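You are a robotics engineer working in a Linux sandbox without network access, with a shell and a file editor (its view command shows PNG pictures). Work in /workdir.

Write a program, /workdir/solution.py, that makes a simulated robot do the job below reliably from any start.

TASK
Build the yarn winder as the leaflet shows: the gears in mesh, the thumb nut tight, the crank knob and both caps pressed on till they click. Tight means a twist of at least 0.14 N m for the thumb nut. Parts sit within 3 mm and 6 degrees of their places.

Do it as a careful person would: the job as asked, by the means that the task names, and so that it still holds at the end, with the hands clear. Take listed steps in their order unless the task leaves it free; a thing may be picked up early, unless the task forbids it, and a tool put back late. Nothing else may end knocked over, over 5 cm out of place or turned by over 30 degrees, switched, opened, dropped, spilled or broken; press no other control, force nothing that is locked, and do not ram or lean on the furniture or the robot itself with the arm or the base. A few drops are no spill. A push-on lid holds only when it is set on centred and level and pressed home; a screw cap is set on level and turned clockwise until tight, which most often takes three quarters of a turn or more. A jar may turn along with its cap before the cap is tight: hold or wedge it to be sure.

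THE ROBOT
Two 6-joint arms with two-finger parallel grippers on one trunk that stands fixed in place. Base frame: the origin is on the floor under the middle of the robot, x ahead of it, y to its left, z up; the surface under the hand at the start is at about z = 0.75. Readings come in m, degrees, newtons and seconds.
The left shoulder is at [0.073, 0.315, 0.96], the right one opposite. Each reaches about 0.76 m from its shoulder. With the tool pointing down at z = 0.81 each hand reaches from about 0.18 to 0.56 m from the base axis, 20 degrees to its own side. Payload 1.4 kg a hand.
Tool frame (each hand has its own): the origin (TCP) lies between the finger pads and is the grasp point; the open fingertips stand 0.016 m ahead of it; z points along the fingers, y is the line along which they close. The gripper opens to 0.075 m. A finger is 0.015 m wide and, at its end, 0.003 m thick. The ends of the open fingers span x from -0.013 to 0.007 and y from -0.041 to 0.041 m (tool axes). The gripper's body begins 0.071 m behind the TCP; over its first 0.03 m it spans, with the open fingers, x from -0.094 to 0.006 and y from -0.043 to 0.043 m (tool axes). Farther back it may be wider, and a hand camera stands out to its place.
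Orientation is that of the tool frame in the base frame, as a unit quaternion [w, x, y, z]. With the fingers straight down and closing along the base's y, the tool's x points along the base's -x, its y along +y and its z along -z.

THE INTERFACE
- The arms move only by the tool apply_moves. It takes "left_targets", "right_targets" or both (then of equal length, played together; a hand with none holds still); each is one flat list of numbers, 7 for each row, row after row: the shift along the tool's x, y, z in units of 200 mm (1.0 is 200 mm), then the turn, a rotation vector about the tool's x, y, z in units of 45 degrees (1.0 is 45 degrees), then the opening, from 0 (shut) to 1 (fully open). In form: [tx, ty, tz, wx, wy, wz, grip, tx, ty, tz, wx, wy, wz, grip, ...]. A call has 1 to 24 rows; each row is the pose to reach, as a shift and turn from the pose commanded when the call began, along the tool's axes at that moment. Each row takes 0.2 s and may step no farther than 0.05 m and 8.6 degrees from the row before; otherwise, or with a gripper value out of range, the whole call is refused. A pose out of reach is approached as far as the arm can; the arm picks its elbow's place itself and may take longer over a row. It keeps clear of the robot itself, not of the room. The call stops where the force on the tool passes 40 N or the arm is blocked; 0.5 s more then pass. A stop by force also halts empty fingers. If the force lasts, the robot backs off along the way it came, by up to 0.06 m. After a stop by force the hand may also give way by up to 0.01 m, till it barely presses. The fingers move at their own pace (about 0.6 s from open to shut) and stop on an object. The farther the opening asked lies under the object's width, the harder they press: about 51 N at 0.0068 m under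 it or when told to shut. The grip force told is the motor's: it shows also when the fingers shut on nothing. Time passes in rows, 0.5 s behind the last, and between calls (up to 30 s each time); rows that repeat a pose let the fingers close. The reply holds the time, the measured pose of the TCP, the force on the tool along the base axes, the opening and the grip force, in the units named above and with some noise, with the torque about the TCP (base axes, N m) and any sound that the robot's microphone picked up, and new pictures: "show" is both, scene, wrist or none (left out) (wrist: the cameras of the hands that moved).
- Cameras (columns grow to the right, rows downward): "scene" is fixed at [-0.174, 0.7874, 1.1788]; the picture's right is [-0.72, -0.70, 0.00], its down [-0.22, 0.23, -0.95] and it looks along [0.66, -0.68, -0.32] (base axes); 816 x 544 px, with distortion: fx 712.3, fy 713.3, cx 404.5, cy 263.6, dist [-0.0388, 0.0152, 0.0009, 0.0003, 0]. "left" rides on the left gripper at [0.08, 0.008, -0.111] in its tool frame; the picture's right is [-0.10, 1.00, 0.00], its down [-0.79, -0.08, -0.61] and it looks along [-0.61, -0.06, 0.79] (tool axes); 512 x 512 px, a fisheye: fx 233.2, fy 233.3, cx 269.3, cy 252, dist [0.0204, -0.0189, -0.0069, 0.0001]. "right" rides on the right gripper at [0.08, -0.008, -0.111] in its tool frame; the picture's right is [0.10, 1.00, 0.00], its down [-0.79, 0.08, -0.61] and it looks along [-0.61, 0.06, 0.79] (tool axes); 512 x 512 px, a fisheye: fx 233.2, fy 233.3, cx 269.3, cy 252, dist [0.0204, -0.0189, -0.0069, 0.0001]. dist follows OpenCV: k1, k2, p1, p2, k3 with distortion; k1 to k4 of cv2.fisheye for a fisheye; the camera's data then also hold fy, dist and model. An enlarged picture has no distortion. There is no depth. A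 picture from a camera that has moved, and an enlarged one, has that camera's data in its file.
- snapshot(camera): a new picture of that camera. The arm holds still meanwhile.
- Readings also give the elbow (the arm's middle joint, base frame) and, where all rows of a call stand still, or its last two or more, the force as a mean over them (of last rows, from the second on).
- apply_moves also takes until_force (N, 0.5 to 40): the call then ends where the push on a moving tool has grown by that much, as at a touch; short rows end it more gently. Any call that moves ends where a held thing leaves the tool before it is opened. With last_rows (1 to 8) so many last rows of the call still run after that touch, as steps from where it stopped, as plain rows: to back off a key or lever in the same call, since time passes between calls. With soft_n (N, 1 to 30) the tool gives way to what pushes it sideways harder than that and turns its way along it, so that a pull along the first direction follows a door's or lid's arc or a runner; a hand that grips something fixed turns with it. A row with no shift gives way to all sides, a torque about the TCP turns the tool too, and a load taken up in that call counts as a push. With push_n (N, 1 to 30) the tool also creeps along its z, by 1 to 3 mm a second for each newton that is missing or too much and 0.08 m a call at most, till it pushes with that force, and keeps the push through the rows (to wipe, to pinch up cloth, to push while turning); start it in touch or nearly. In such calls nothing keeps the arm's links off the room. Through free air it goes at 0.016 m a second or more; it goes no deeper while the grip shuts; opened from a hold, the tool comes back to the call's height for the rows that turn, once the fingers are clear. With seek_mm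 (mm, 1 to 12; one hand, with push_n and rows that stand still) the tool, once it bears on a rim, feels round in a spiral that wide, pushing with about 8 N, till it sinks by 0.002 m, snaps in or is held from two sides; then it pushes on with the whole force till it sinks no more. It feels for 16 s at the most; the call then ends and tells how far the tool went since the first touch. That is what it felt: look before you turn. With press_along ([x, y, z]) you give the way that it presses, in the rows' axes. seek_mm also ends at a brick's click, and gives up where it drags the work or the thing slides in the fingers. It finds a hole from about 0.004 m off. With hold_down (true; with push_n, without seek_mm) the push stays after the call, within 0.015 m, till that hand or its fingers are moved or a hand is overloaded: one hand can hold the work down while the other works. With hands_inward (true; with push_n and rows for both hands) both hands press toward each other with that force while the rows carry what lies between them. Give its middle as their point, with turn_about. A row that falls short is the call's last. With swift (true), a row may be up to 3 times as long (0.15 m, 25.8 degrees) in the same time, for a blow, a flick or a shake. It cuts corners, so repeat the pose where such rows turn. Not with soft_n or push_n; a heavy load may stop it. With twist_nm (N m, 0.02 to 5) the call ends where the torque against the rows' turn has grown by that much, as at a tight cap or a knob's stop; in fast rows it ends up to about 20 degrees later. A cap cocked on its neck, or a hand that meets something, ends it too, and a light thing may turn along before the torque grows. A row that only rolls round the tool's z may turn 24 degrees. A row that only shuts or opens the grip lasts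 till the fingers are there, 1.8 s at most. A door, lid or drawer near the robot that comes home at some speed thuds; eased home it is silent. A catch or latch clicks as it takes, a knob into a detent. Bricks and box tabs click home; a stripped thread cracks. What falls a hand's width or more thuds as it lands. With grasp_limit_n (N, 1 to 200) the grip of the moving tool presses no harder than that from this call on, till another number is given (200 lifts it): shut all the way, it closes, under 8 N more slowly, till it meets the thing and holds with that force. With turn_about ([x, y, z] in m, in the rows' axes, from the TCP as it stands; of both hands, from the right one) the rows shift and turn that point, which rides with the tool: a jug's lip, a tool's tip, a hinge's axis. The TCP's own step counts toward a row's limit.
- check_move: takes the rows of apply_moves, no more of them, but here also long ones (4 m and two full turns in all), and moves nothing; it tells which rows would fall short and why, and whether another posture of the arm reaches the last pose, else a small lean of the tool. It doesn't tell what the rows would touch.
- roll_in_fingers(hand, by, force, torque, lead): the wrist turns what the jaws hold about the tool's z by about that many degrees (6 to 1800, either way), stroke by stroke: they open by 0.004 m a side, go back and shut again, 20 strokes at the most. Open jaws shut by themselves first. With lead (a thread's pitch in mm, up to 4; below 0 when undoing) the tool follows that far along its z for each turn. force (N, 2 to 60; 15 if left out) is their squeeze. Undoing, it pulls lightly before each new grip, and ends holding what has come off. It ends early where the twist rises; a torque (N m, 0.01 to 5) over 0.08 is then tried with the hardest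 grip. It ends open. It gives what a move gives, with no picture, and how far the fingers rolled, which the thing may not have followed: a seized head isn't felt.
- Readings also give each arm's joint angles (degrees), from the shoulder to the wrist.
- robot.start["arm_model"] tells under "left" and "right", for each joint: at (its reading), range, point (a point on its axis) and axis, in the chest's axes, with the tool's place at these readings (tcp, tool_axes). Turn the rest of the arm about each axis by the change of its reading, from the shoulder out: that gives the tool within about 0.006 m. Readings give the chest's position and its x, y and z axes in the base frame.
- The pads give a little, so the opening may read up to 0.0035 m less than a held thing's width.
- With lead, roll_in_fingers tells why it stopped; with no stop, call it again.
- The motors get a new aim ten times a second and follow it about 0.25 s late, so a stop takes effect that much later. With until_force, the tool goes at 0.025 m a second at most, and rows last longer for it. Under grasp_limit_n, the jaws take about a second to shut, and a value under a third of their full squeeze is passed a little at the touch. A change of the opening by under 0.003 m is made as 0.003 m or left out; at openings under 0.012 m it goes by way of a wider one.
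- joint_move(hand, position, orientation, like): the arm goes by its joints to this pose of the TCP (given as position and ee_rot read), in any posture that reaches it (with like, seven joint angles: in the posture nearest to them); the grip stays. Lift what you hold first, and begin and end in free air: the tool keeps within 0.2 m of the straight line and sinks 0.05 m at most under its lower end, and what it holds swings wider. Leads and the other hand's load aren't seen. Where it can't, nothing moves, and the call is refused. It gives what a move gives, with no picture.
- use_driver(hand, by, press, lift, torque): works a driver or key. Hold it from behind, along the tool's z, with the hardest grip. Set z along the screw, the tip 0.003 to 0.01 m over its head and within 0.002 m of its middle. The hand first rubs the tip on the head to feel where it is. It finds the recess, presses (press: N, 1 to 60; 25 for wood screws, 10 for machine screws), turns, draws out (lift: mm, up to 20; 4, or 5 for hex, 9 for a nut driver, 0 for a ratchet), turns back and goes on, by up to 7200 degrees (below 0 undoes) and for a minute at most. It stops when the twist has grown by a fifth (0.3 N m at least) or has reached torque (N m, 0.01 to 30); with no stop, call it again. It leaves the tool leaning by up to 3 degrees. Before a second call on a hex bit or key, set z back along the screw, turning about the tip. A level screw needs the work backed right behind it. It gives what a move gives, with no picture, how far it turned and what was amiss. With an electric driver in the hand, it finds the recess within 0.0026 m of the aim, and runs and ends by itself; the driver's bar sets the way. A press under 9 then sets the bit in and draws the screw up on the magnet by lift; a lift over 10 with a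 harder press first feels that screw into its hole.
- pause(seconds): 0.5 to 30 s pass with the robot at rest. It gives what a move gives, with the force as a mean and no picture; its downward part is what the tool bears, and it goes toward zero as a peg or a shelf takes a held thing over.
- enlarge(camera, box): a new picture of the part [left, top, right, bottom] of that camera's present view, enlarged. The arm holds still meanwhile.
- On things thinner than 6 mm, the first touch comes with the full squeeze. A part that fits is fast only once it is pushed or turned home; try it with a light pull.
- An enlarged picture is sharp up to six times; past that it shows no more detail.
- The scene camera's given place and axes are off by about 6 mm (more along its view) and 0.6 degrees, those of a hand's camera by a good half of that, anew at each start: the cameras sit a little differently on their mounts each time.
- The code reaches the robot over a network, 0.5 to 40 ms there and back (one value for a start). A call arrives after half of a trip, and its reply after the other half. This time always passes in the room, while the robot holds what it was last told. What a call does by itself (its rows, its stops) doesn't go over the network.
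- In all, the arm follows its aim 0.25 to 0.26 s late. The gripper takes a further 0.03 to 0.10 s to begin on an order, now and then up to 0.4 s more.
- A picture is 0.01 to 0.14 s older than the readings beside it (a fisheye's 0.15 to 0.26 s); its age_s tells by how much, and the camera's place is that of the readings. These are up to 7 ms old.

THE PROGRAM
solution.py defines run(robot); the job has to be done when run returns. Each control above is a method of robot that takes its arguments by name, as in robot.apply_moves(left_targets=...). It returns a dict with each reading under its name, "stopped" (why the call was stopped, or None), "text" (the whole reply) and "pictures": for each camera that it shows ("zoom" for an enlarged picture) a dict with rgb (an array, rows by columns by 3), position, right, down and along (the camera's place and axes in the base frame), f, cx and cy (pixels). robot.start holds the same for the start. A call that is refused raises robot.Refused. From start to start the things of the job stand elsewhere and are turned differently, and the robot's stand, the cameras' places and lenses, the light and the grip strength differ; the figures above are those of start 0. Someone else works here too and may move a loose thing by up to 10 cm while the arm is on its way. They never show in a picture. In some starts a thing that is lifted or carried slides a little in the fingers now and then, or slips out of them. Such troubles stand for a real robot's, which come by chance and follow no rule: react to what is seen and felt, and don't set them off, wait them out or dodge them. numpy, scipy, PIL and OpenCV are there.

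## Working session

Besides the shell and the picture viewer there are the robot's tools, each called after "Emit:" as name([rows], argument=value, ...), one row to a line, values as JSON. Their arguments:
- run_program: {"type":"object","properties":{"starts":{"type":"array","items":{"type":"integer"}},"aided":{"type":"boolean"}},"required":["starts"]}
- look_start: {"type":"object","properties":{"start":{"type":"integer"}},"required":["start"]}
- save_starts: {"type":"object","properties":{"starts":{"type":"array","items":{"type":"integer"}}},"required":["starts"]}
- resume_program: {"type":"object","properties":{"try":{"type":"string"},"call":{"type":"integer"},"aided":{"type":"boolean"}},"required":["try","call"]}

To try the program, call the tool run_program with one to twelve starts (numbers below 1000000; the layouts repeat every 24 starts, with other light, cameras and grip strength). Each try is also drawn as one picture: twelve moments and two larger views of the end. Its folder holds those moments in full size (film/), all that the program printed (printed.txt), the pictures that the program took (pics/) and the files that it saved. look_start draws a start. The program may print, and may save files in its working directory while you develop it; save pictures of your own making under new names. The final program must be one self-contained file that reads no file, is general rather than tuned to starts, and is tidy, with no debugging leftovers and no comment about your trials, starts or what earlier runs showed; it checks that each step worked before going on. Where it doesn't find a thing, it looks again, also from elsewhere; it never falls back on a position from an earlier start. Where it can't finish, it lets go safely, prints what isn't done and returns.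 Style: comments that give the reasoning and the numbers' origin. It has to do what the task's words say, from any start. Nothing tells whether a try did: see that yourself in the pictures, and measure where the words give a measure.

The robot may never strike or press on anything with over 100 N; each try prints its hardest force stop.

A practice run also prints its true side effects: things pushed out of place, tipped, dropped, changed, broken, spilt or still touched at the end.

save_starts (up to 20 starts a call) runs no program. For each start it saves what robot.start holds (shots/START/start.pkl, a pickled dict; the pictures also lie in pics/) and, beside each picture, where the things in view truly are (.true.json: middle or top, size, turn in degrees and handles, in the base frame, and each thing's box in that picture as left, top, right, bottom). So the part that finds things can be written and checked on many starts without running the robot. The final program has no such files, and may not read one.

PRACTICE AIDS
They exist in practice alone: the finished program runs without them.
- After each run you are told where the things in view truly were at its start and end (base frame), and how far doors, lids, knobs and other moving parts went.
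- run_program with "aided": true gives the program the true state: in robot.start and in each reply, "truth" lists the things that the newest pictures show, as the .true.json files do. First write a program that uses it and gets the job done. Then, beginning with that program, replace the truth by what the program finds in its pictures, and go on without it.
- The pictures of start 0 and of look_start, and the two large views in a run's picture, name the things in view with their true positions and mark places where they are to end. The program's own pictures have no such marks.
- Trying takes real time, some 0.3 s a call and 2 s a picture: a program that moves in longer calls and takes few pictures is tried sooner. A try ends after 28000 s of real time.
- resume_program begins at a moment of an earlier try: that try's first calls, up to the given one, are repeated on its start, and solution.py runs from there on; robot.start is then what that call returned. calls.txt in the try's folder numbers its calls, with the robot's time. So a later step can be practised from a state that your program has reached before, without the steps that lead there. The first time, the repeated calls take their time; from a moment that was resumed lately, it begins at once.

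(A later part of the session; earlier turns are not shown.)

View /workdir/m0.png

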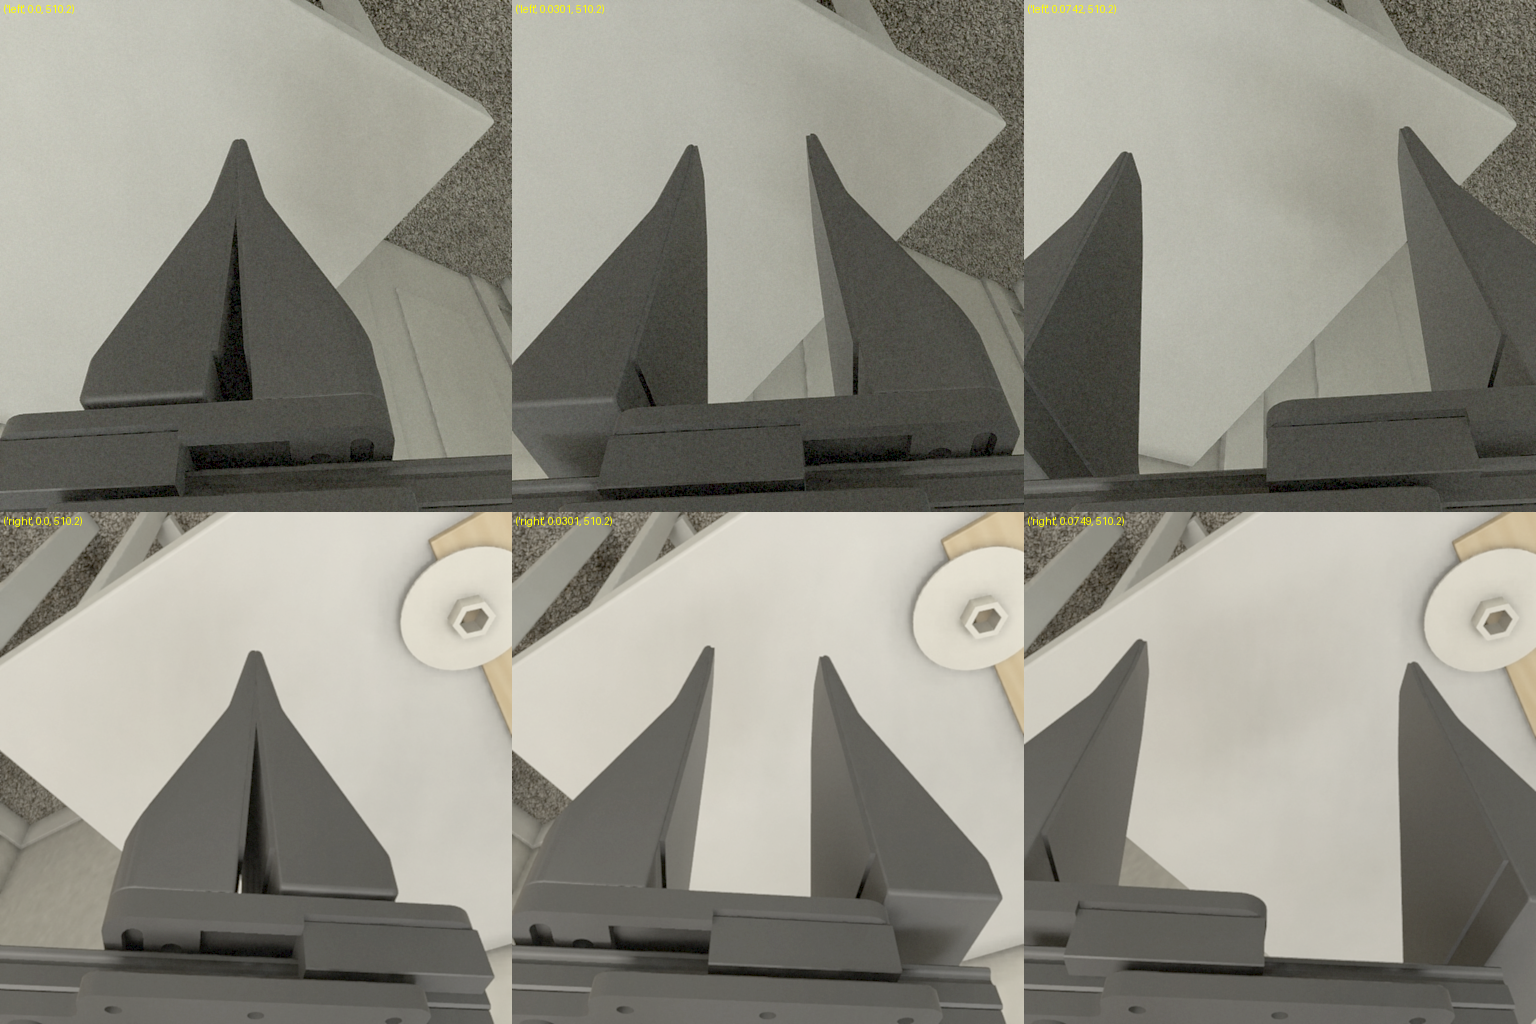

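```bash
cd /workdir && ls -la . dev src runs | head -120
```

```text
.:
total 4988
drwxr-xr-x  8 agent agent    4096 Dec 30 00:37 .
drwxr-xr-x 22 root  root     4096 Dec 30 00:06 ..
drwxr-xr-x  3 agent agent    4096 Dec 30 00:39 dev
-rw-r--r--  1 agent agent     461 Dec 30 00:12 lst.py
-rw-r--r--  1 agent agent 1965185 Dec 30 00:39 m0.png
-rw-r--r--  1 agent agent 3094759 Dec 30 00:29 m1.png
drwxr-xr-x  2 agent agent    4096 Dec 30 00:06 pics
drwxr-xr-x 17 agent agent    4096 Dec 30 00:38 runs
drwxr-xr-x 26 agent agent    4096 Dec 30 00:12 shots
-rw-r--r--  1 agent agent     965 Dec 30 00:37 solution.py
drwxr-xr-x  2 agent agent    4096 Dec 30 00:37 src
drwxr-xr-x  3 agent agent    4096 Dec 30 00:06 start0

dev:
total 100
drwxr-xr-x 3 agent agent 4096 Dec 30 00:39 .
drwxr-xr-x 8 agent agent 4096 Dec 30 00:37 ..
drwxr-xr-x 2 agent agent 4096 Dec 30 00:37 __pycache__
-rw-r--r-- 1 agent agent 1053 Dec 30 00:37 armdev.py
-rw-r--r-- 1 agent agent 4301 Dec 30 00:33 ba.py
-rw-r--r-- 1 agent agent 7982 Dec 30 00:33 ba1.pkl
-rw-r--r-- 1 agent agent 8373 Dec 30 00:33 ba2.pkl
-rw-r--r-- 1 agent agent 3486 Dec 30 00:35 ba3.pkl
-rw-r--r-- 1 agent agent  883 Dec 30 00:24 cam.py
-rw-r--r-- 1 agent agent 1790 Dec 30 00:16 kin.py
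-rw-r--r-- 1 agent agent  634 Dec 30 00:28 mont.py
-rw-r--r-- 1 agent agent 1922 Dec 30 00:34 parts0.py
-rw-r--r-- 1 agent agent  965 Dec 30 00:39 survey_prog.py
-rw-r--r-- 1 agent agent  879 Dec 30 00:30 t1.py
-rw-r--r-- 1 agent agent  673 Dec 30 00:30 t2.py
-rw-r--r-- 1 agent agent 2565 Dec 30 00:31 t3.py
-rw-r--r-- 1 agent agent 1113 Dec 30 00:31 t4.py
-rw-r--r-- 1 agent agent  391 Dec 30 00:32 t5.py
-rw-r--r-- 1 agent agent 2530 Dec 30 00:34 t6.py
-rw-r--r-- 1 agent agent 7518 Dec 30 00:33 vis.py

runs:
total 68
drwxr-xr-x 17 agent agent 4096 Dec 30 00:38 .
drwxr-xr-x  8 agent agent 4096 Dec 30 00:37 ..
drwxr-xr-x  4 agent agent 4096 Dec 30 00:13 003_start4
drwxr-xr-x  4 agent agent 4096 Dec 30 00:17 004_start3
drwxr-xr-x  4 agent agent 4096 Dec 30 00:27 005_start3
drwxr-xr-x  4 agent agent 4096 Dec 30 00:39 006_start0
drwxr-xr-x  4 agent agent 4096 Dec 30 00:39 006_start1
drwxr-xr-x  4 agent agent 4096 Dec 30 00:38 006_start10
drwxr-xr-x  4 agent agent 4096 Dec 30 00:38 006_start11
drwxr-xr-x  4 agent agent 4096 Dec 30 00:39 006_start2
drwxr-xr-x  4 agent agent 4096 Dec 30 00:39 006_start3
drwxr-xr-x  4 agent agent 4096 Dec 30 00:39 006_start4
drwxr-xr-x  4 agent agent 4096 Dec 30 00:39 006_start5
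drwxr-xr-x  4 agent agent 4096 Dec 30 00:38 006_start6
drwxr-xr-x  4 agent agent 4096 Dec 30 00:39 006_start7
drwxr-xr-x  4 agent agent 4096 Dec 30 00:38 006_start8
drwxr-xr-x  4 agent agent 4096 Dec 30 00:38 006_start9

src:
total 12
drwxr-xr-x 2 agent agent 4096 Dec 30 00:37 .
drwxr-xr-x 8 agent agent 4096 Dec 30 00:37 ..
-rw-r--r-- 1 agent agent 2033 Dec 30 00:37 a_head.py
```

```bash
cd /workdir && cat src/a_head.py dev/kin.py dev/cam.py dev/armdev.py dev/survey_prog.py
```

```text
import numpy as np
import cv2
from scipy.spatial.transform import Rotation

MM = 1e-3
DEG = np.pi / 180
EX, EY, EZ = np.eye(3)


class Trouble(Exception):
    """A step did not work out; the caller may try it again."""


# ---------------------------------------------------------------- geometry

def unit(v):
    v = np.asarray(v, float)
    return v / (np.linalg.norm(v, axis=-1, keepdims=True) + 1e-12)


def rot(v):
    return cv2.Rodrigues(np.asarray(v, float))[0]


def rotvec(R):
    return Rotation.from_matrix(R).as_rotvec()


def pose(R=np.eye(3), p=(0, 0, 0)):
    T = np.eye(4)
    T[:3, :3], T[:3, 3] = R, p
    return T


def inv(T):
    return pose(T[:3, :3].T, -T[:3, :3].T @ T[:3, 3])


def apply(T, X):
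    return np.asarray(X, float) @ T[:3, :3].T + T[:3, 3]


def twist(d):
    """Pose from a shift (first three numbers) and a rotation vector."""
    return pose(rot(d[3:]), d[:3])


def untwist(T):
    return np.r_[T[:3, 3], rotvec(T[:3, :3])]


def shifted(T, d):
    return pose(T[:3, :3], T[:3, 3] + d)


def spin(angle, p=(0, 0, 0)):
    return pose(rot(EZ * angle), p)


def yaw_of(T):
    return np.arctan2(T[1, 0], T[0, 0])


def angle_between(a, b):
    return np.arctan2(np.linalg.norm(np.cross(a, b)), np.dot(a, b))


def turn_onto(a, b):
    """The smallest rotation that takes direction a to direction b."""
    axis = np.cross(a, b)
    if np.linalg.norm(axis) < 1e-6:
        axis = np.cross(a, EX if abs(a[0]) < .9 else EY)
    return rot(unit(axis) * angle_between(a, b))


def wrap(a, period=2 * np.pi):
    return (a + period / 2) % period - period / 2


def nearest_rotation(M):
    u, _, vt = np.linalg.svd(M)
    return u @ vt


def tool_axes(heading, lean, side=0.0):
    """Fingers down, then leaning forward by lean; the camera trails behind the heading."""
    return rot(EZ * heading) @ rot(EX * side) @ rot(-EY * lean) @ np.diag([-1., 1, -1])


def blend(A, B, s):
    R = A[:3, :3] @ rot(s * rotvec(A[:3, :3].T @ B[:3, :3]))
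    return pose(R, A[:3, 3] + s * (B[:3, 3] - A[:3, 3]))
import numpy as np
from scipy.spatial.transform import Rotation as Rot
def rotm(v): return Rot.from_rotvec(v).as_matrix()
def rotv(R): return Rot.from_matrix(R).as_rotvec()
def quat2R(q): return Rot.from_quat([q[1],q[2],q[3],q[0]]).as_matrix()
def R2quat(R):
    q=Rot.from_matrix(R).as_quat(); return [q[3],q[0],q[1],q[2]]
def pose(R,p):
    T=np.eye(4); T[:3,:3]=R; T[:3,3]=p; return T
def inv(T): return pose(T[:3,:3].T,-T[:3,:3].T@T[:3,3])
def toolR(heading,lean=0,side=0):
    h=np.radians(heading)
    return rotm([0,0,h])@rotm([np.radians(side),0,0])@rotm([0,-np.radians(lean),0])@np.diag([-1.,1,-1])
J=[0,1,3,4,5,6]
class Kin:
    def __init__(s,start,hand):
        m=start['arm_model'][hand]; c=np.array(start['chest position'])
        s.at=np.radians(np.array(m['at'])[J]); s.rng=np.radians(np.array(m['range'])[J])
        s.pt=np.array(m['point'])[J]+c; s.ax=np.array(m['axis'])[J]; s.ax/=np.linalg.norm(s.ax,axis=1)[:,None]
        R=np.array(m['tool_axes']).T; u,_,vt=np.linalg.svd(R); s.T0=pose(u@vt,np.array(m['tcp'])+c)
    def fk(s,q,full=False):
        T=np.eye(4); P=[];A=[]
        for i in range(6):
            P.append(T[:3,:3]@s.pt[i]+T[:3,3]);A.append(T[:3,:3]@s.ax[i])
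            R=rotm(s.ax[i]*(q[i]-s.at[i])); T=T@pose(R,s.pt[i]-R@s.pt[i])
        T=T@s.T0
        return (T,np.array(P),np.array(A)) if full else T
    def ik(s,T,q0):
        q=np.array(q0,float)
        for _ in range(60):
            F,P,A=s.fk(q,True)
            e=np.r_[T[:3,3]-F[:3,3],0.2*rotv(T[:3,:3]@F[:3,:3].T)]
            if np.linalg.norm(e)<1e-5: return q,True
            Jm=np.r_[np.cross(A,F[:3,3]-P).T,0.2*A.T]
            d=Jm.T@np.linalg.solve(Jm@Jm.T+1e-5*np.eye(6),e)
            q=np.clip(q+d*min(1,0.4/np.abs(d).max()),s.rng[:,0],s.rng[:,1])
        return q,False
import numpy as np, cv2
from kin import *
def camT(p): return pose(np.array([p['right'],p['down'],p['along']]).T,p['position'])
def camTn(p):
    T=camT(p); u,_,vt=np.linalg.svd(T[:3,:3]); T[:3,:3]=u@vt; return T
def projc(p,X):
    X=np.asarray(X,float); m=p.get('model')
    if m=='fisheye':
        r=np.hypot(X[...,0],X[...,1])+1e-12; t=np.arctan2(r,X[...,2]); k=p['dist']; t2=t*t
        s=t*(1+t2*(k[0]+t2*(k[1]+t2*(k[2]+t2*k[3]))))/r; x=X[...,0]*s;y=X[...,1]*s
    else:
        x=X[...,0]/X[...,2];y=X[...,1]/X[...,2]
        if m=='radial':
            k=p['dist'];r2=x*x+y*y;g=1+r2*(k[0]+r2*(k[1]+r2*k[4]))
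            x,y=x*g+2*k[2]*x*y+k[3]*(r2+2*x*x),y*g+k[2]*(r2+2*y*y)+2*k[3]*x*y
    return np.stack([p['f']*x+p['cx'],p.get('fy',p['f'])*y+p['cy']],-1)
def proj(p,X,T=None):
    T=camTn(p) if T is None else T
    return projc(p,(np.asarray(X,float)-T[:3,3])@T[:3,:3])
exec(open('/workdir/src/a_head.py').read())
JOINTS=[0,1,3,4,5,6]
class Arm:
    def __init__(s,robot,name):
        s.robot,s.name=robot,name; s.side=1 if name=='left' else -1; s.grip=1.; s.note(robot.start); s.cmd=s.read.copy()
    def note(s,r):
        s.r=r; w,x,y,z=r[s.name+'_ee_rot']; s.read=pose(Rotation.from_quat([x,y,z,w]).as_matrix(),r[s.name+'_position'])
    def go(s,T,grip=None,hold=1,**kw):
        if grip is not None: s.grip=grip
        n=int(max(np.linalg.norm(T[:3,3]-s.cmd[:3,3])/.04,np.linalg.norm(rotvec(s.cmd[:3,:3].T@T[:3,:3]))/(7*DEG)))+1
        P=[blend(s.cmd,T,(i+1)/n) for i in range(n)]+[T]*hold
        while P:
            rows=[]
            for W in P[:24]:
                d=untwist(inv(s.cmd)@W); rows+=list(d[:3]/.2)+list(d[3:]/(45*DEG))+[s.grip]
            r=s.robot.apply_moves(**{s.name+'_targets':[float(x) for x in rows]},**kw); s.note(r); s.cmd=P[:24][-1]; P=P[24:]
        if r['stopped'] or np.linalg.norm(s.read[:3,3]-T[:3,3])>.012: print('!!',s.name,T[:3,3],s.read[:3,3],r['stopped'])
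        return r
import sys,pickle
sys.path.insert(0,'/workdir/dev')
from armdev import *
def run(robot):
    A={n:Arm(robot,n) for n in('left','right')}; log=[]; fing=[]
    def P(a,x,y,z,h,l,sd=0): return pose(tool_axes(a.side*h*DEG,l*DEG,a.side*sd*DEG),[x,a.side*y,z])
    for a in A.values(): a.go(P(a,.28,.47,1.0,30,5))
    for n,a in A.items():
        for k,p in enumerate([(.42,.42,.98,15,10),(.48,.30,.97,0,25),(.36,.24,.97,-10,0,20),(.36,.16,.97,-70,10),(.45,.06,.97,-30,15),(.40,.10,.97,20,15),(.44,.16,.96,-20,35,-15),(.33,.10,.97,-35,5)]):
            a.go(P(a,*p),grip=1. if k==0 else 0.,hold=2); 
            pic=robot.snapshot(camera=n)['pictures'][n]; log.append(dict(hand=n,r=a.r,pic=pic))
        a.go(P(a,.3,.5,.97,35,0))
        for g in (0,.4,1):
            r=a.go(a.cmd,grip=g,hold=4)
            fing.append(dict(hand=n,r=r,pic=robot.enlarge(camera=n,box=[170,170,370,370])['pictures']['zoom']))
    pickle.dump((robot.start,log,fing),open('log.pkl','wb'))
```

```bash
cd /workdir && cat dev/vis.py dev/parts0.py dev/ba.py dev/mont.py
```

```text
import numpy as np, cv2
from kin import *
MM=1e-3
def unit(v): v=np.asarray(v,float); return v/(np.linalg.norm(v,axis=-1,keepdims=True)+1e-12)
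def apply(T,X): return np.asarray(X,float)@T[:3,:3].T+T[:3,3]
def circle(r,z,n=48,at=(0,0),phase=0):
    a=np.radians(phase)+np.arange(n)*2*np.pi/n
    return np.c_[at[0]+r*np.cos(a),at[1]+r*np.sin(a),np.full(n,float(z))]
def rect(a,b,z,at=(0,0),r=0,n=6):
    P=[]
    for k,(sx,sy) in enumerate([(1,1),(-1,1),(-1,-1),(1,-1)]):
        t=(k+np.linspace(0,1,n+1 if r else 1))*np.pi/2
        P+=[(at[0]+sx*(a/2-r)+r*np.cos(u),at[1]+sy*(b/2-r)+r*np.sin(u),z) for u in t]
    return np.array(P,float)
class Shape:
    def __init__(s,step):
        s.step=step; s.rows=[]; s.planes=[]; s.verts=[]
    def edge(s,a,b,n1,n2,crease,tag):
        k=max(1,int(round(np.linalg.norm(b-a)/s.step))); t=unit(b-a)
        for u in (np.arange(k)+.5)/k: s.rows.append(np.r_[(a+(b-a)*u)*MM,t,n1,n2,crease,tag])
    def loft(s,rings,tag=0,crease=1.,edges=True):
        rings=[np.asarray(r,float) for r in rings]; n=len(rings[0])
        up=unit(np.cross(rings[0][1]-rings[0][0],rings[0][2]-rings[0][1]))
        N=[np.tile(-up,(n,1))]
        for a,b in zip(rings,rings[1:]):
            a2,b2=np.roll(a,-1,0),np.roll(b,-1,0)
            f=unit(np.cross(a2-b,b2-a)); N.append(f)
            k=slice(None,None,max(1,n//16))
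            nn=np.r_[f[k],[up,-up]]; d=np.r_[(f*a).sum(1)[k],up@b[0],-up@a[0]]
            s.planes.append(np.c_[nn,d*MM]); s.verts.append(np.r_[a,b]*MM)
        N.append(np.tile(up,(n,1)))
        if not edges: return s
        for j,r in enumerate(rings):
            for i in range(n):
                s.edge(r[i],r[(i+1)%n],N[j][i],N[j+1][i],crease*(N[j][i]@N[j+1][i]<.8),tag)
                if j: s.edge(rings[j-1][i],r[i],N[j][i],N[j][i-1],crease*(N[j][i]@N[j][i-1]<.8),tag)
        return s
    def turned(s,profile,n=48,at=(0,0),phase=0,**k):
        return s.loft([circle(r,z,n,at,phase) for r,z in profile],**k)
    def mark(s,ring,normal,tag=0,crease=1.):
        for a,b in zip(ring,np.roll(ring,-1,0)): s.edge(a,b,normal,normal,crease,tag)
        return s
    def done(s):
        R=np.array(s.rows).reshape(-1,14); s.P,s.t,s.n1,s.n2,s.crease,s.tag=R[:,:3],R[:,3:6],R[:,6:9],R[:,9:12],R[:,12],R[:,13].astype(int)
        s.first=np.cumsum([0]+[len(p) for p in s.planes[:-1]]); s.H=np.vstack(s.planes)
        return s
    def hits(s,P,eye,grow=-0.12*MM):
        """in front of / behind each point along its line of sight"""
        d=eye-P; den=d@s.H[:,:3].T; num=s.H[:,3]+grow-P@s.H[:,:3].T
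        den=np.where(np.abs(den)<1e-9,1e-9,den); t=num/den
        lo=np.maximum.reduceat(np.where(den<0,t,-9),s.first,axis=1); hi=np.minimum.reduceat(np.where(den>0,t,9),s.first,axis=1)
        through=lo<hi
        return (through&(hi>0)&(lo<1)).any(1),(through&(lo<0)).any(1)
    def seen(s,eye):
        v=eye-s.P; a=(v*s.n1).sum(1)>0; b=(v*s.n2).sum(1)>0
        i=np.flatnonzero((a!=b)|(a&b&(s.crease>0)))
        front,behind=s.hits(s.P[i],eye)
        i,behind=i[~front],behind[~front]
        return i,(a!=b)[i],(a!=b)[i]&~behind
class View:
    def __init__(s,p):
        s.p=p; s.rgb=p['rgb']; s.h,s.w=s.rgb.shape[:2]; s.model=p.get('model')
        s.f=np.array([p['f'],p.get('fy',p['f'])]); s.c=np.array([p['cx'],p['cy']])-.5; s.k=p.get('dist')
        u,_,vt=np.linalg.svd(np.array([p['right'],p['down'],p['along']]).T); s.read=pose(u@vt,p['position'])
        L=np.log(cv2.GaussianBlur(s.rgb.astype(np.float32),(0,0),0.8)+12)
        B=cv2.GaussianBlur(s.rgb.astype(np.float32),(0,0),0.7); s.lin=np.dstack([B.mean(2),2*(B[...,0]-B[...,1]),2*(B[...,2]-B[...,1])])
        s.img=np.dstack([L.mean(2),2*(L[...,0]-L[...,1]),2*(L[...,2]-L[...,1])]).astype(np.float32)
    def px(s,X):
        X=np.asarray(X,float); xy=X[...,:2]; k=s.k
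        if s.model=='fisheye':
            r=np.hypot(X[...,0],X[...,1])+1e-12; t=np.arctan2(r,X[...,2]); t2=t*t
            xy=xy*(t*(1+t2*(k[0]+t2*(k[1]+t2*(k[2]+t2*k[3]))))/r)[...,None]
        else:
            xy=xy/np.maximum(X[...,2:],1e-4)
            if s.model=='radial':
                x,y=xy[...,0],xy[...,1]; r2=x*x+y*y;g=1+r2*(k[0]+r2*(k[1]+r2*k[4]))
                xy=np.stack([x*g+2*k[2]*x*y+k[3]*(r2+2*x*x),y*g+k[2]*(r2+2*y*y)+2*k[3]*x*y],-1)
        return xy*s.f+s.c
    def ray(s,u):
        xy=(np.asarray(u,float)-s.c)/s.f
        if s.model=='fisheye':
            rd=np.linalg.norm(xy,axis=-1,keepdims=True)+1e-12; t=rd; k=s.k
            for _ in range(8): t2=t*t; t=np.minimum(rd/(1+t2*(k[0]+t2*(k[1]+t2*(k[2]+t2*k[3])))),1.5)
            return np.concatenate([xy/rd*np.sin(t),np.cos(t)],-1)
        X=np.concatenate([xy,np.ones_like(xy[...,:1])],-1)
        if s.model=='radial':
            for _ in range(5): X[...,:2]-=(s.px(X)-u)/s.f
        return unit(X)
    def inside(s,u,m=2):
        ok=(u[...,0]>m)&(u[...,1]>m)&(u[...,0]<s.w-1-m)&(u[...,1]<s.h-1-m)
        return ok&(np.linalg.norm(u-s.c,axis=-1)<245-m) if s.model=='fisheye' else ok
    def at(s,img,u):
        sh=u.shape[:-1]; u=u.reshape(len(u),-1,2).astype(np.float32)
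        o=cv2.remap(img,u[...,0],u[...,1],cv2.INTER_LINEAR,borderMode=cv2.BORDER_REPLICATE)
        return o.reshape(sh+img.shape[2:])
def samples(view,shape,T,blockers=()):
    """T: shape in camera. returns index, px, outward normal, silhouette flag, outer flag"""
    eye=inv(T)[:3,3]; i,sil,outer=shape.seen(eye)
    X=apply(T,shape.P[i]); u=view.px(X); ok=view.inside(u)&(X[:,2]>0.01)
    for sh,B,grow in blockers:
        Bi=inv(B); ok[ok]=~sh.hits(apply(Bi,X[ok]),Bi[:3,3],grow)[0]
    t=view.px(X+1e-4*shape.t[i]@T[:3,:3].T)-u; ok&=np.linalg.norm(t,axis=1)>0.2*1e-4*view.f[0]/np.linalg.norm(X,axis=1)
    n=unit(t)[:,::-1]*[1,-1]
    o=view.px(X+1e-4*(shape.n1[i]+shape.n2[i])@T[:3,:3].T)-u
    n*=np.where((n*o).sum(1)<0,-1,1)[:,None]
    return i[ok],u[ok],n[ok],sil[ok],outer[ok]
def search(view,u,n,w,wt=(1,1,1)):
    st=max(0.5,w/12); d=np.arange(-round(w/st)-2,round(w/st)+3)*st; t=n[:,::-1]*[1,-1]
    U=u[:,None]+d[None,:,None]*n[:,None]
    c=sum(view.at(view.lin,U+k*t[:,None]) for k in (-1,0,1))/3
    c=c/(c[...,0].mean(1)+12)[:,None,None]*np.array(wt,np.float32)
    g=np.linalg.norm(c[:,2:]-c[:,:-2],axis=2); d=d[1:-1]
    peak=(g[:,1:-1]>=g[:,2:])&(g[:,1:-1]>g[:,:-2])
    sc=np.where(peak,np.sqrt(g[:,1:-1])*np.exp(-.5*(d[1:-1]/(0.8*w))**2),0); j=sc.argmax(1)+1; r=np.arange(len(u))
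    a,b,cc=g[r,j-1],g[r,j],g[r,j+1]
    off=d[j]+st*np.clip(.5*(a-cc)/np.minimum(a-2*b+cc,-1e-9),-1,1)
    return off,np.where(sc.max(1)>0,b,0)
def draw(view,items,scale=2,gamma=.8,im=None):
    if im is None: im=cv2.resize((255*(view.rgb/255.)**gamma).astype(np.uint8),None,fx=scale,fy=scale,interpolation=cv2.INTER_CUBIC)
    for sh,T,*b in items:
        i,u,n,sil,outer=samples(view,sh,T,*b)
        for p,o in zip(u,outer): cv2.circle(im,tuple(int(x) for x in np.round((p+.5)*scale-.5)),1 if scale>1 else 0,(0,255,0) if o else (0,255,255),-1)
    return im
def search_col(view,u,n,w,field):
    """outline search: the steepest fall of field (part-likeness) near the prediction, refined on the plain colour gradient"""
    st=max(0.5,w/12); d=np.arange(-round(w/st)-2,round(w/st)+3)*st; t=n[:,::-1]*[1,-1]
    U=u[:,None]+d[None,:,None]*n[:,None]
    c=sum(view.at(field,U+k*t[:,None]) for k in (-1,0,1))/3
    g=(c[:,:-4]-c[:,4:]).clip(0); d=d[2:-2]
    sc=g*np.exp(-.5*(d/(w))**2); j=sc.argmax(1); r=np.arange(len(u))
    off=d[j]; o2,g2=search(view,u+off[:,None]*n,n,max(1.,st),wt=(.3,1,1))
    return off+np.where(g2>0,o2,0),g[r,j]
from ba import *
def teeth(s,n,root,tip,h,w=2.8,wt=.8,roof=1.3):
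    for k in range(n):
        R=rotm([0,0,2*np.pi*k/n])
        def ring(z,f,t): return np.array([(root-.3,-w/2*f,z),(root+2.5,-w/2*f,z),(t,-wt/2*f,z),(t,wt/2*f,z),(root+2.5,w/2*f,z),(root-.3,w/2*f,z)])@R.T
        s.loft([ring(0,.4,tip-.3),ring(roof,1,tip),ring(h-roof,1,tip),ring(h,.4,tip-.3)],tag=1,crease=0)
def large(root=42,tip=47,h=12,hr=12,hh=24,br=5.3,px=33,pr=3,ph=24,w=2.8):
    s=Shape(2.51); s.turned([(root,0),(root,h)],72); s.turned([(hr,h),(hr,hh)],32); s.mark(circle(br,hh,24),Z)
    s.turned([(pr,h),(pr,ph-.8),(pr-.8,ph)],16,(px,0),tag=2); teeth(s,36,root,tip,h,w); return s.done()
def medium(root=22,tip=27,h=11,hr=11,hh=18,br=4.3,w=2.8):
    s=Shape(2.51); s.turned([(root,0),(root,h)],48); s.turned([(hr,h),(hr,hh)],32); s.mark(circle(br,hh,24),Z); teeth(s,20,root,tip,h,w); return s.done()
def small(root=11.5,tip=17,h=11,r=11,hh=31,xr=9.2,xc=39,xt=7.8,top=42,br=4,w=2.8,ph=0):
    s=Shape(1.51); s.turned([(root,0),(root,h)],32,crease=0); s.turned([(r,h),(r,hh)],32); s.turned([(xr,hh),(xr,xc),(xt,top)],6,phase=ph); s.mark(circle(br,top,6,phase=ph),Z); teeth(s,12,root,tip,h,w); return s.done()
def plate(r=45,h=4,xr=13.8,top=16,br=9.8):
    s=Shape(2.01); s.turned([(r,0),(r,h)],96); s.turned([(xr,h),(xr,top)],6,tag=1); s.mark(circle(br,top,6),Z,tag=1); return s.done()
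def cone(r0=21,r1=14,h=85,br=3.5):
    s=Shape(2.01); s.turned([(r0,0),(r1,h)],64); s.mark(circle(br,h,16),Z); return s.done()
def nut(r=14,h=14,br=4.2):
    s=Shape(1.51); s.turned([(r,0),(r,h)],12); s.mark(circle(br,h,16),Z); return s.done()
def cap(r=9,h=12.5): return Shape(1.01).turned([(r,0),(r,h)],48).done()
def knob(r0=7.5,z1=12,r2=10,z2=28,r3=10,z3=37,r4=6,h=43): return Shape(1.01).turned([(r0,0),(r0,z1),(r2,z2),(r3,z3),(r4,h)],48).done()
def guide(a=12,b=19,z0=13,z1=89,ta=6,tb=11): return Shape(1.51).loft([rect(a,b,z) for z in (z0,z1)]).done()
import sys; sys.path.insert(0,'/workdir/dev')
from vis import *; from mont import *
import pickle
Z=np.array([0,0,1.])
def twist(d): return pose(rotm(d[3:]),d[:3])
def jac(view,X,n):
    e=1e-6; u=view.px(X)
    return np.stack([((view.px(X+e*a)-u)*n).sum(1)/e for a in np.eye(3)],1)
def ba(items,Tc,To,mk,G,freeG,freeO,widths,freeC=None,blk=None,dark=True,verbose=True,tagw=None):
    """items: (shot,view,obj). widths in mm"""
    shots=sorted({i[0] for i in items}) if freeC is None else freeC
    col={}; N=0
    for s in shots: col['c',s]=N; N+=6
    for o in freeO: col['o',o]=N; N+=6
    for o,k in freeG: col['g',o,k]=N; N+=1
    for w in widths:
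        S={o:mk[o](**G[o]) for o in {i[2] for i in items}}
        D={(o,k):(mk[o](**{**G[o],k:G[o][k]+1e-4}).P-S[o].P)/1e-4 for o,k in freeG}
        H=np.eye(N)*1e-6; b=np.zeros(N); stat={}
        for s,v,o in items:
            T=inv(Tc[s])@To[o]
            bl=[(S[x],inv(Tc[s])@To[x],0.5*MM) for x in S if x!=o and (blk is None or x in blk(o))]
            i,u,n,sil,outer=samples(v,S[o],T,bl)
            if len(i)<3: continue
            X=apply(T,S[o].P[i]); J3=jac(v,X,n); ppm=np.linalg.norm(J3,axis=1)*MM
            wp=float(np.clip(w*np.median(ppm),2,60))
            off,g=search(v,u,n,wp)
            if o in ('base','b1','b2'):
                if not hasattr(v,'wood'): v.wood=np.ascontiguousarray(np.clip((v.img[...,1]-v.img[...,2])/2-.2,0,.3))
                m=outer&(S[o].tag[i]==0)
                if m.any(): off[m],g[m]=search_col(v,u[m],n[m],wp,v.wood)
            ok=g>0.015
            if w>2.5: ok&=outer
            elif len(u)>1:
                du=u[None]-u[:,None]; dn=np.abs((du*n[:,None]).sum(2)); dt=np.abs((du*(n[:,::-1]*[1,-1])[:,None]).sum(2))
                ok&=~((dn>.7)&(dn<3.5)&(dt<3+S[o].step*ppm[:,None]*.6)&(np.abs(n@n.T)>.8)&(dn>.5*dt)).any(1)
            if dark:
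                c=v.at(v.img,u[:,None]+n[:,None]*(off[:,None]+np.array([-3,3]))[...,None])
                ok&=~((c[...,0]<np.log(62))&(np.abs(c[...,1])+np.abs(c[...,2])<.45)&outer[:,None]).any(1)
            sg=max(.3,wp/5); wt=ok*np.minimum(g/.1,1)/(1+(off/sg)**2)**2*np.where(outer,1,.5)
            if tagw: wt=wt*np.array([tagw.get((o,t),1) for t in S[o].tag[i]])
            cols=[];Js=[]
            if ('c',s) in col: cols+=range(col['c',s],col['c',s]+6); Js.append(-np.c_[J3,np.cross(X,J3)])
            Jo=J3@T[:3,:3]
            if ('o',o) in col: cols+=range(col['o',o],col['o',o]+6); Js.append(np.c_[Jo,np.cross(S[o].P[i],Jo)]*freeO[o])
            for oo,k in freeG:
                if oo==o: cols.append(col['g',o,k]); Js.append((Jo*D[o,k][i]).sum(1)[:,None])
            if cols:
                Jm=np.hstack(Js); H[np.ix_(cols,cols)]+=Jm.T@(Jm*wt[:,None]); b[cols]+=Jm.T@(wt*off)
            stat.setdefault(s,[]).append(np.abs(off[ok]))
        for k,c in col.items():
            if k[0]=='g': H[c,c]+=.05
            else: H[range(c,c+6),range(c,c+6)]+=[1e4]*3+[30 if k[0]=='c' else 3]*3
        d=np.linalg.solve(H,b)
        for k,c in col.items():
            if k[0]=='c': Tc[k[1]]=Tc[k[1]]@twist(d[c:c+6])
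            elif k[0]=='o': To[k[1]]=To[k[1]]@twist(d[c:c+6])
            else: G[k[1]][k[2]]+=d[c]
        st={s:np.median(np.concatenate(x)) for s,x in stat.items()}
        if verbose: print('w',w,'median',np.round(np.median(list(st.values())),3),'worst',np.round(max(st.values()),2),flush=True)
    return st,np.linalg.inv(H),col
def base(H=20,cr=14,x1=-88,x2=-17,x3=23.5,wr=9,wh=2,r1=5,h1=26,rt=4,ht=36,r2=4,h2=26,r3=3,h3=134,sx=93,tx=128,ty=25,sa=9,sb=15):
    s=Shape(3.1415)
    s.loft([rect(290,110,z,r=cr) for z in (0,H)])
    for x in (x1,x2,x3): s.turned([(wr,H),(wr,H+wh)],24,(x,0),tag=1)
    s.turned([(r1,H+wh),(r1,H+h1)],24,(x1,0),tag=2); s.turned([(rt,H+h1),(rt,H+ht-1),(rt-1,H+ht)],24,(x1,0),tag=2)
    s.turned([(r2,H+wh),(r2,H+h2-1),(r2-1,H+h2)],24,(x2,0),tag=2); s.turned([(r3,H+wh),(r3,H+h3-1),(r3-1,H+h3)],24,(x3,0),tag=3)
    s.step=1.51
    for at in ((sx,0),(tx,ty)): s.mark(rect(sa,sb,H,at),Z,tag=4)
    return s.done()
def board(a=200,b=250,h=8): return Shape(6.283).loft([rect(a,b,z) for z in (0,h)]).done()
import inspect
def defaults(f): return {k:float(p.default) for k,p in inspect.signature(f).parameters.items()}
def yawT(y,p): return pose(rotm([0,0,np.radians(y)]),p)
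from PIL import Image, ImageDraw
import numpy as np
def mont(ims,fn='/workdir/m0.png',cols=4,size=400,labels=None,gamma=1.0):
    rows=(len(ims)+cols-1)//cols
    M=Image.new('RGB',(cols*size,rows*size))
    for i,a in enumerate(ims):
        if isinstance(a,str): a=np.array(Image.open(a).convert('RGB'))
        if gamma!=1: a=(255*(a/255.)**gamma).astype(np.uint8)
        im=Image.fromarray(a); s=size/max(im.size); im=im.resize((int(im.size[0]*s),int(im.size[1]*s)),Image.LANCZOS)
        if labels: ImageDraw.Draw(im).text((3,3),str(labels[i]),fill=(255,255,0))
        M.paste(im,((i%cols)*size,(i//cols)*size))
    M.save(fn)
```

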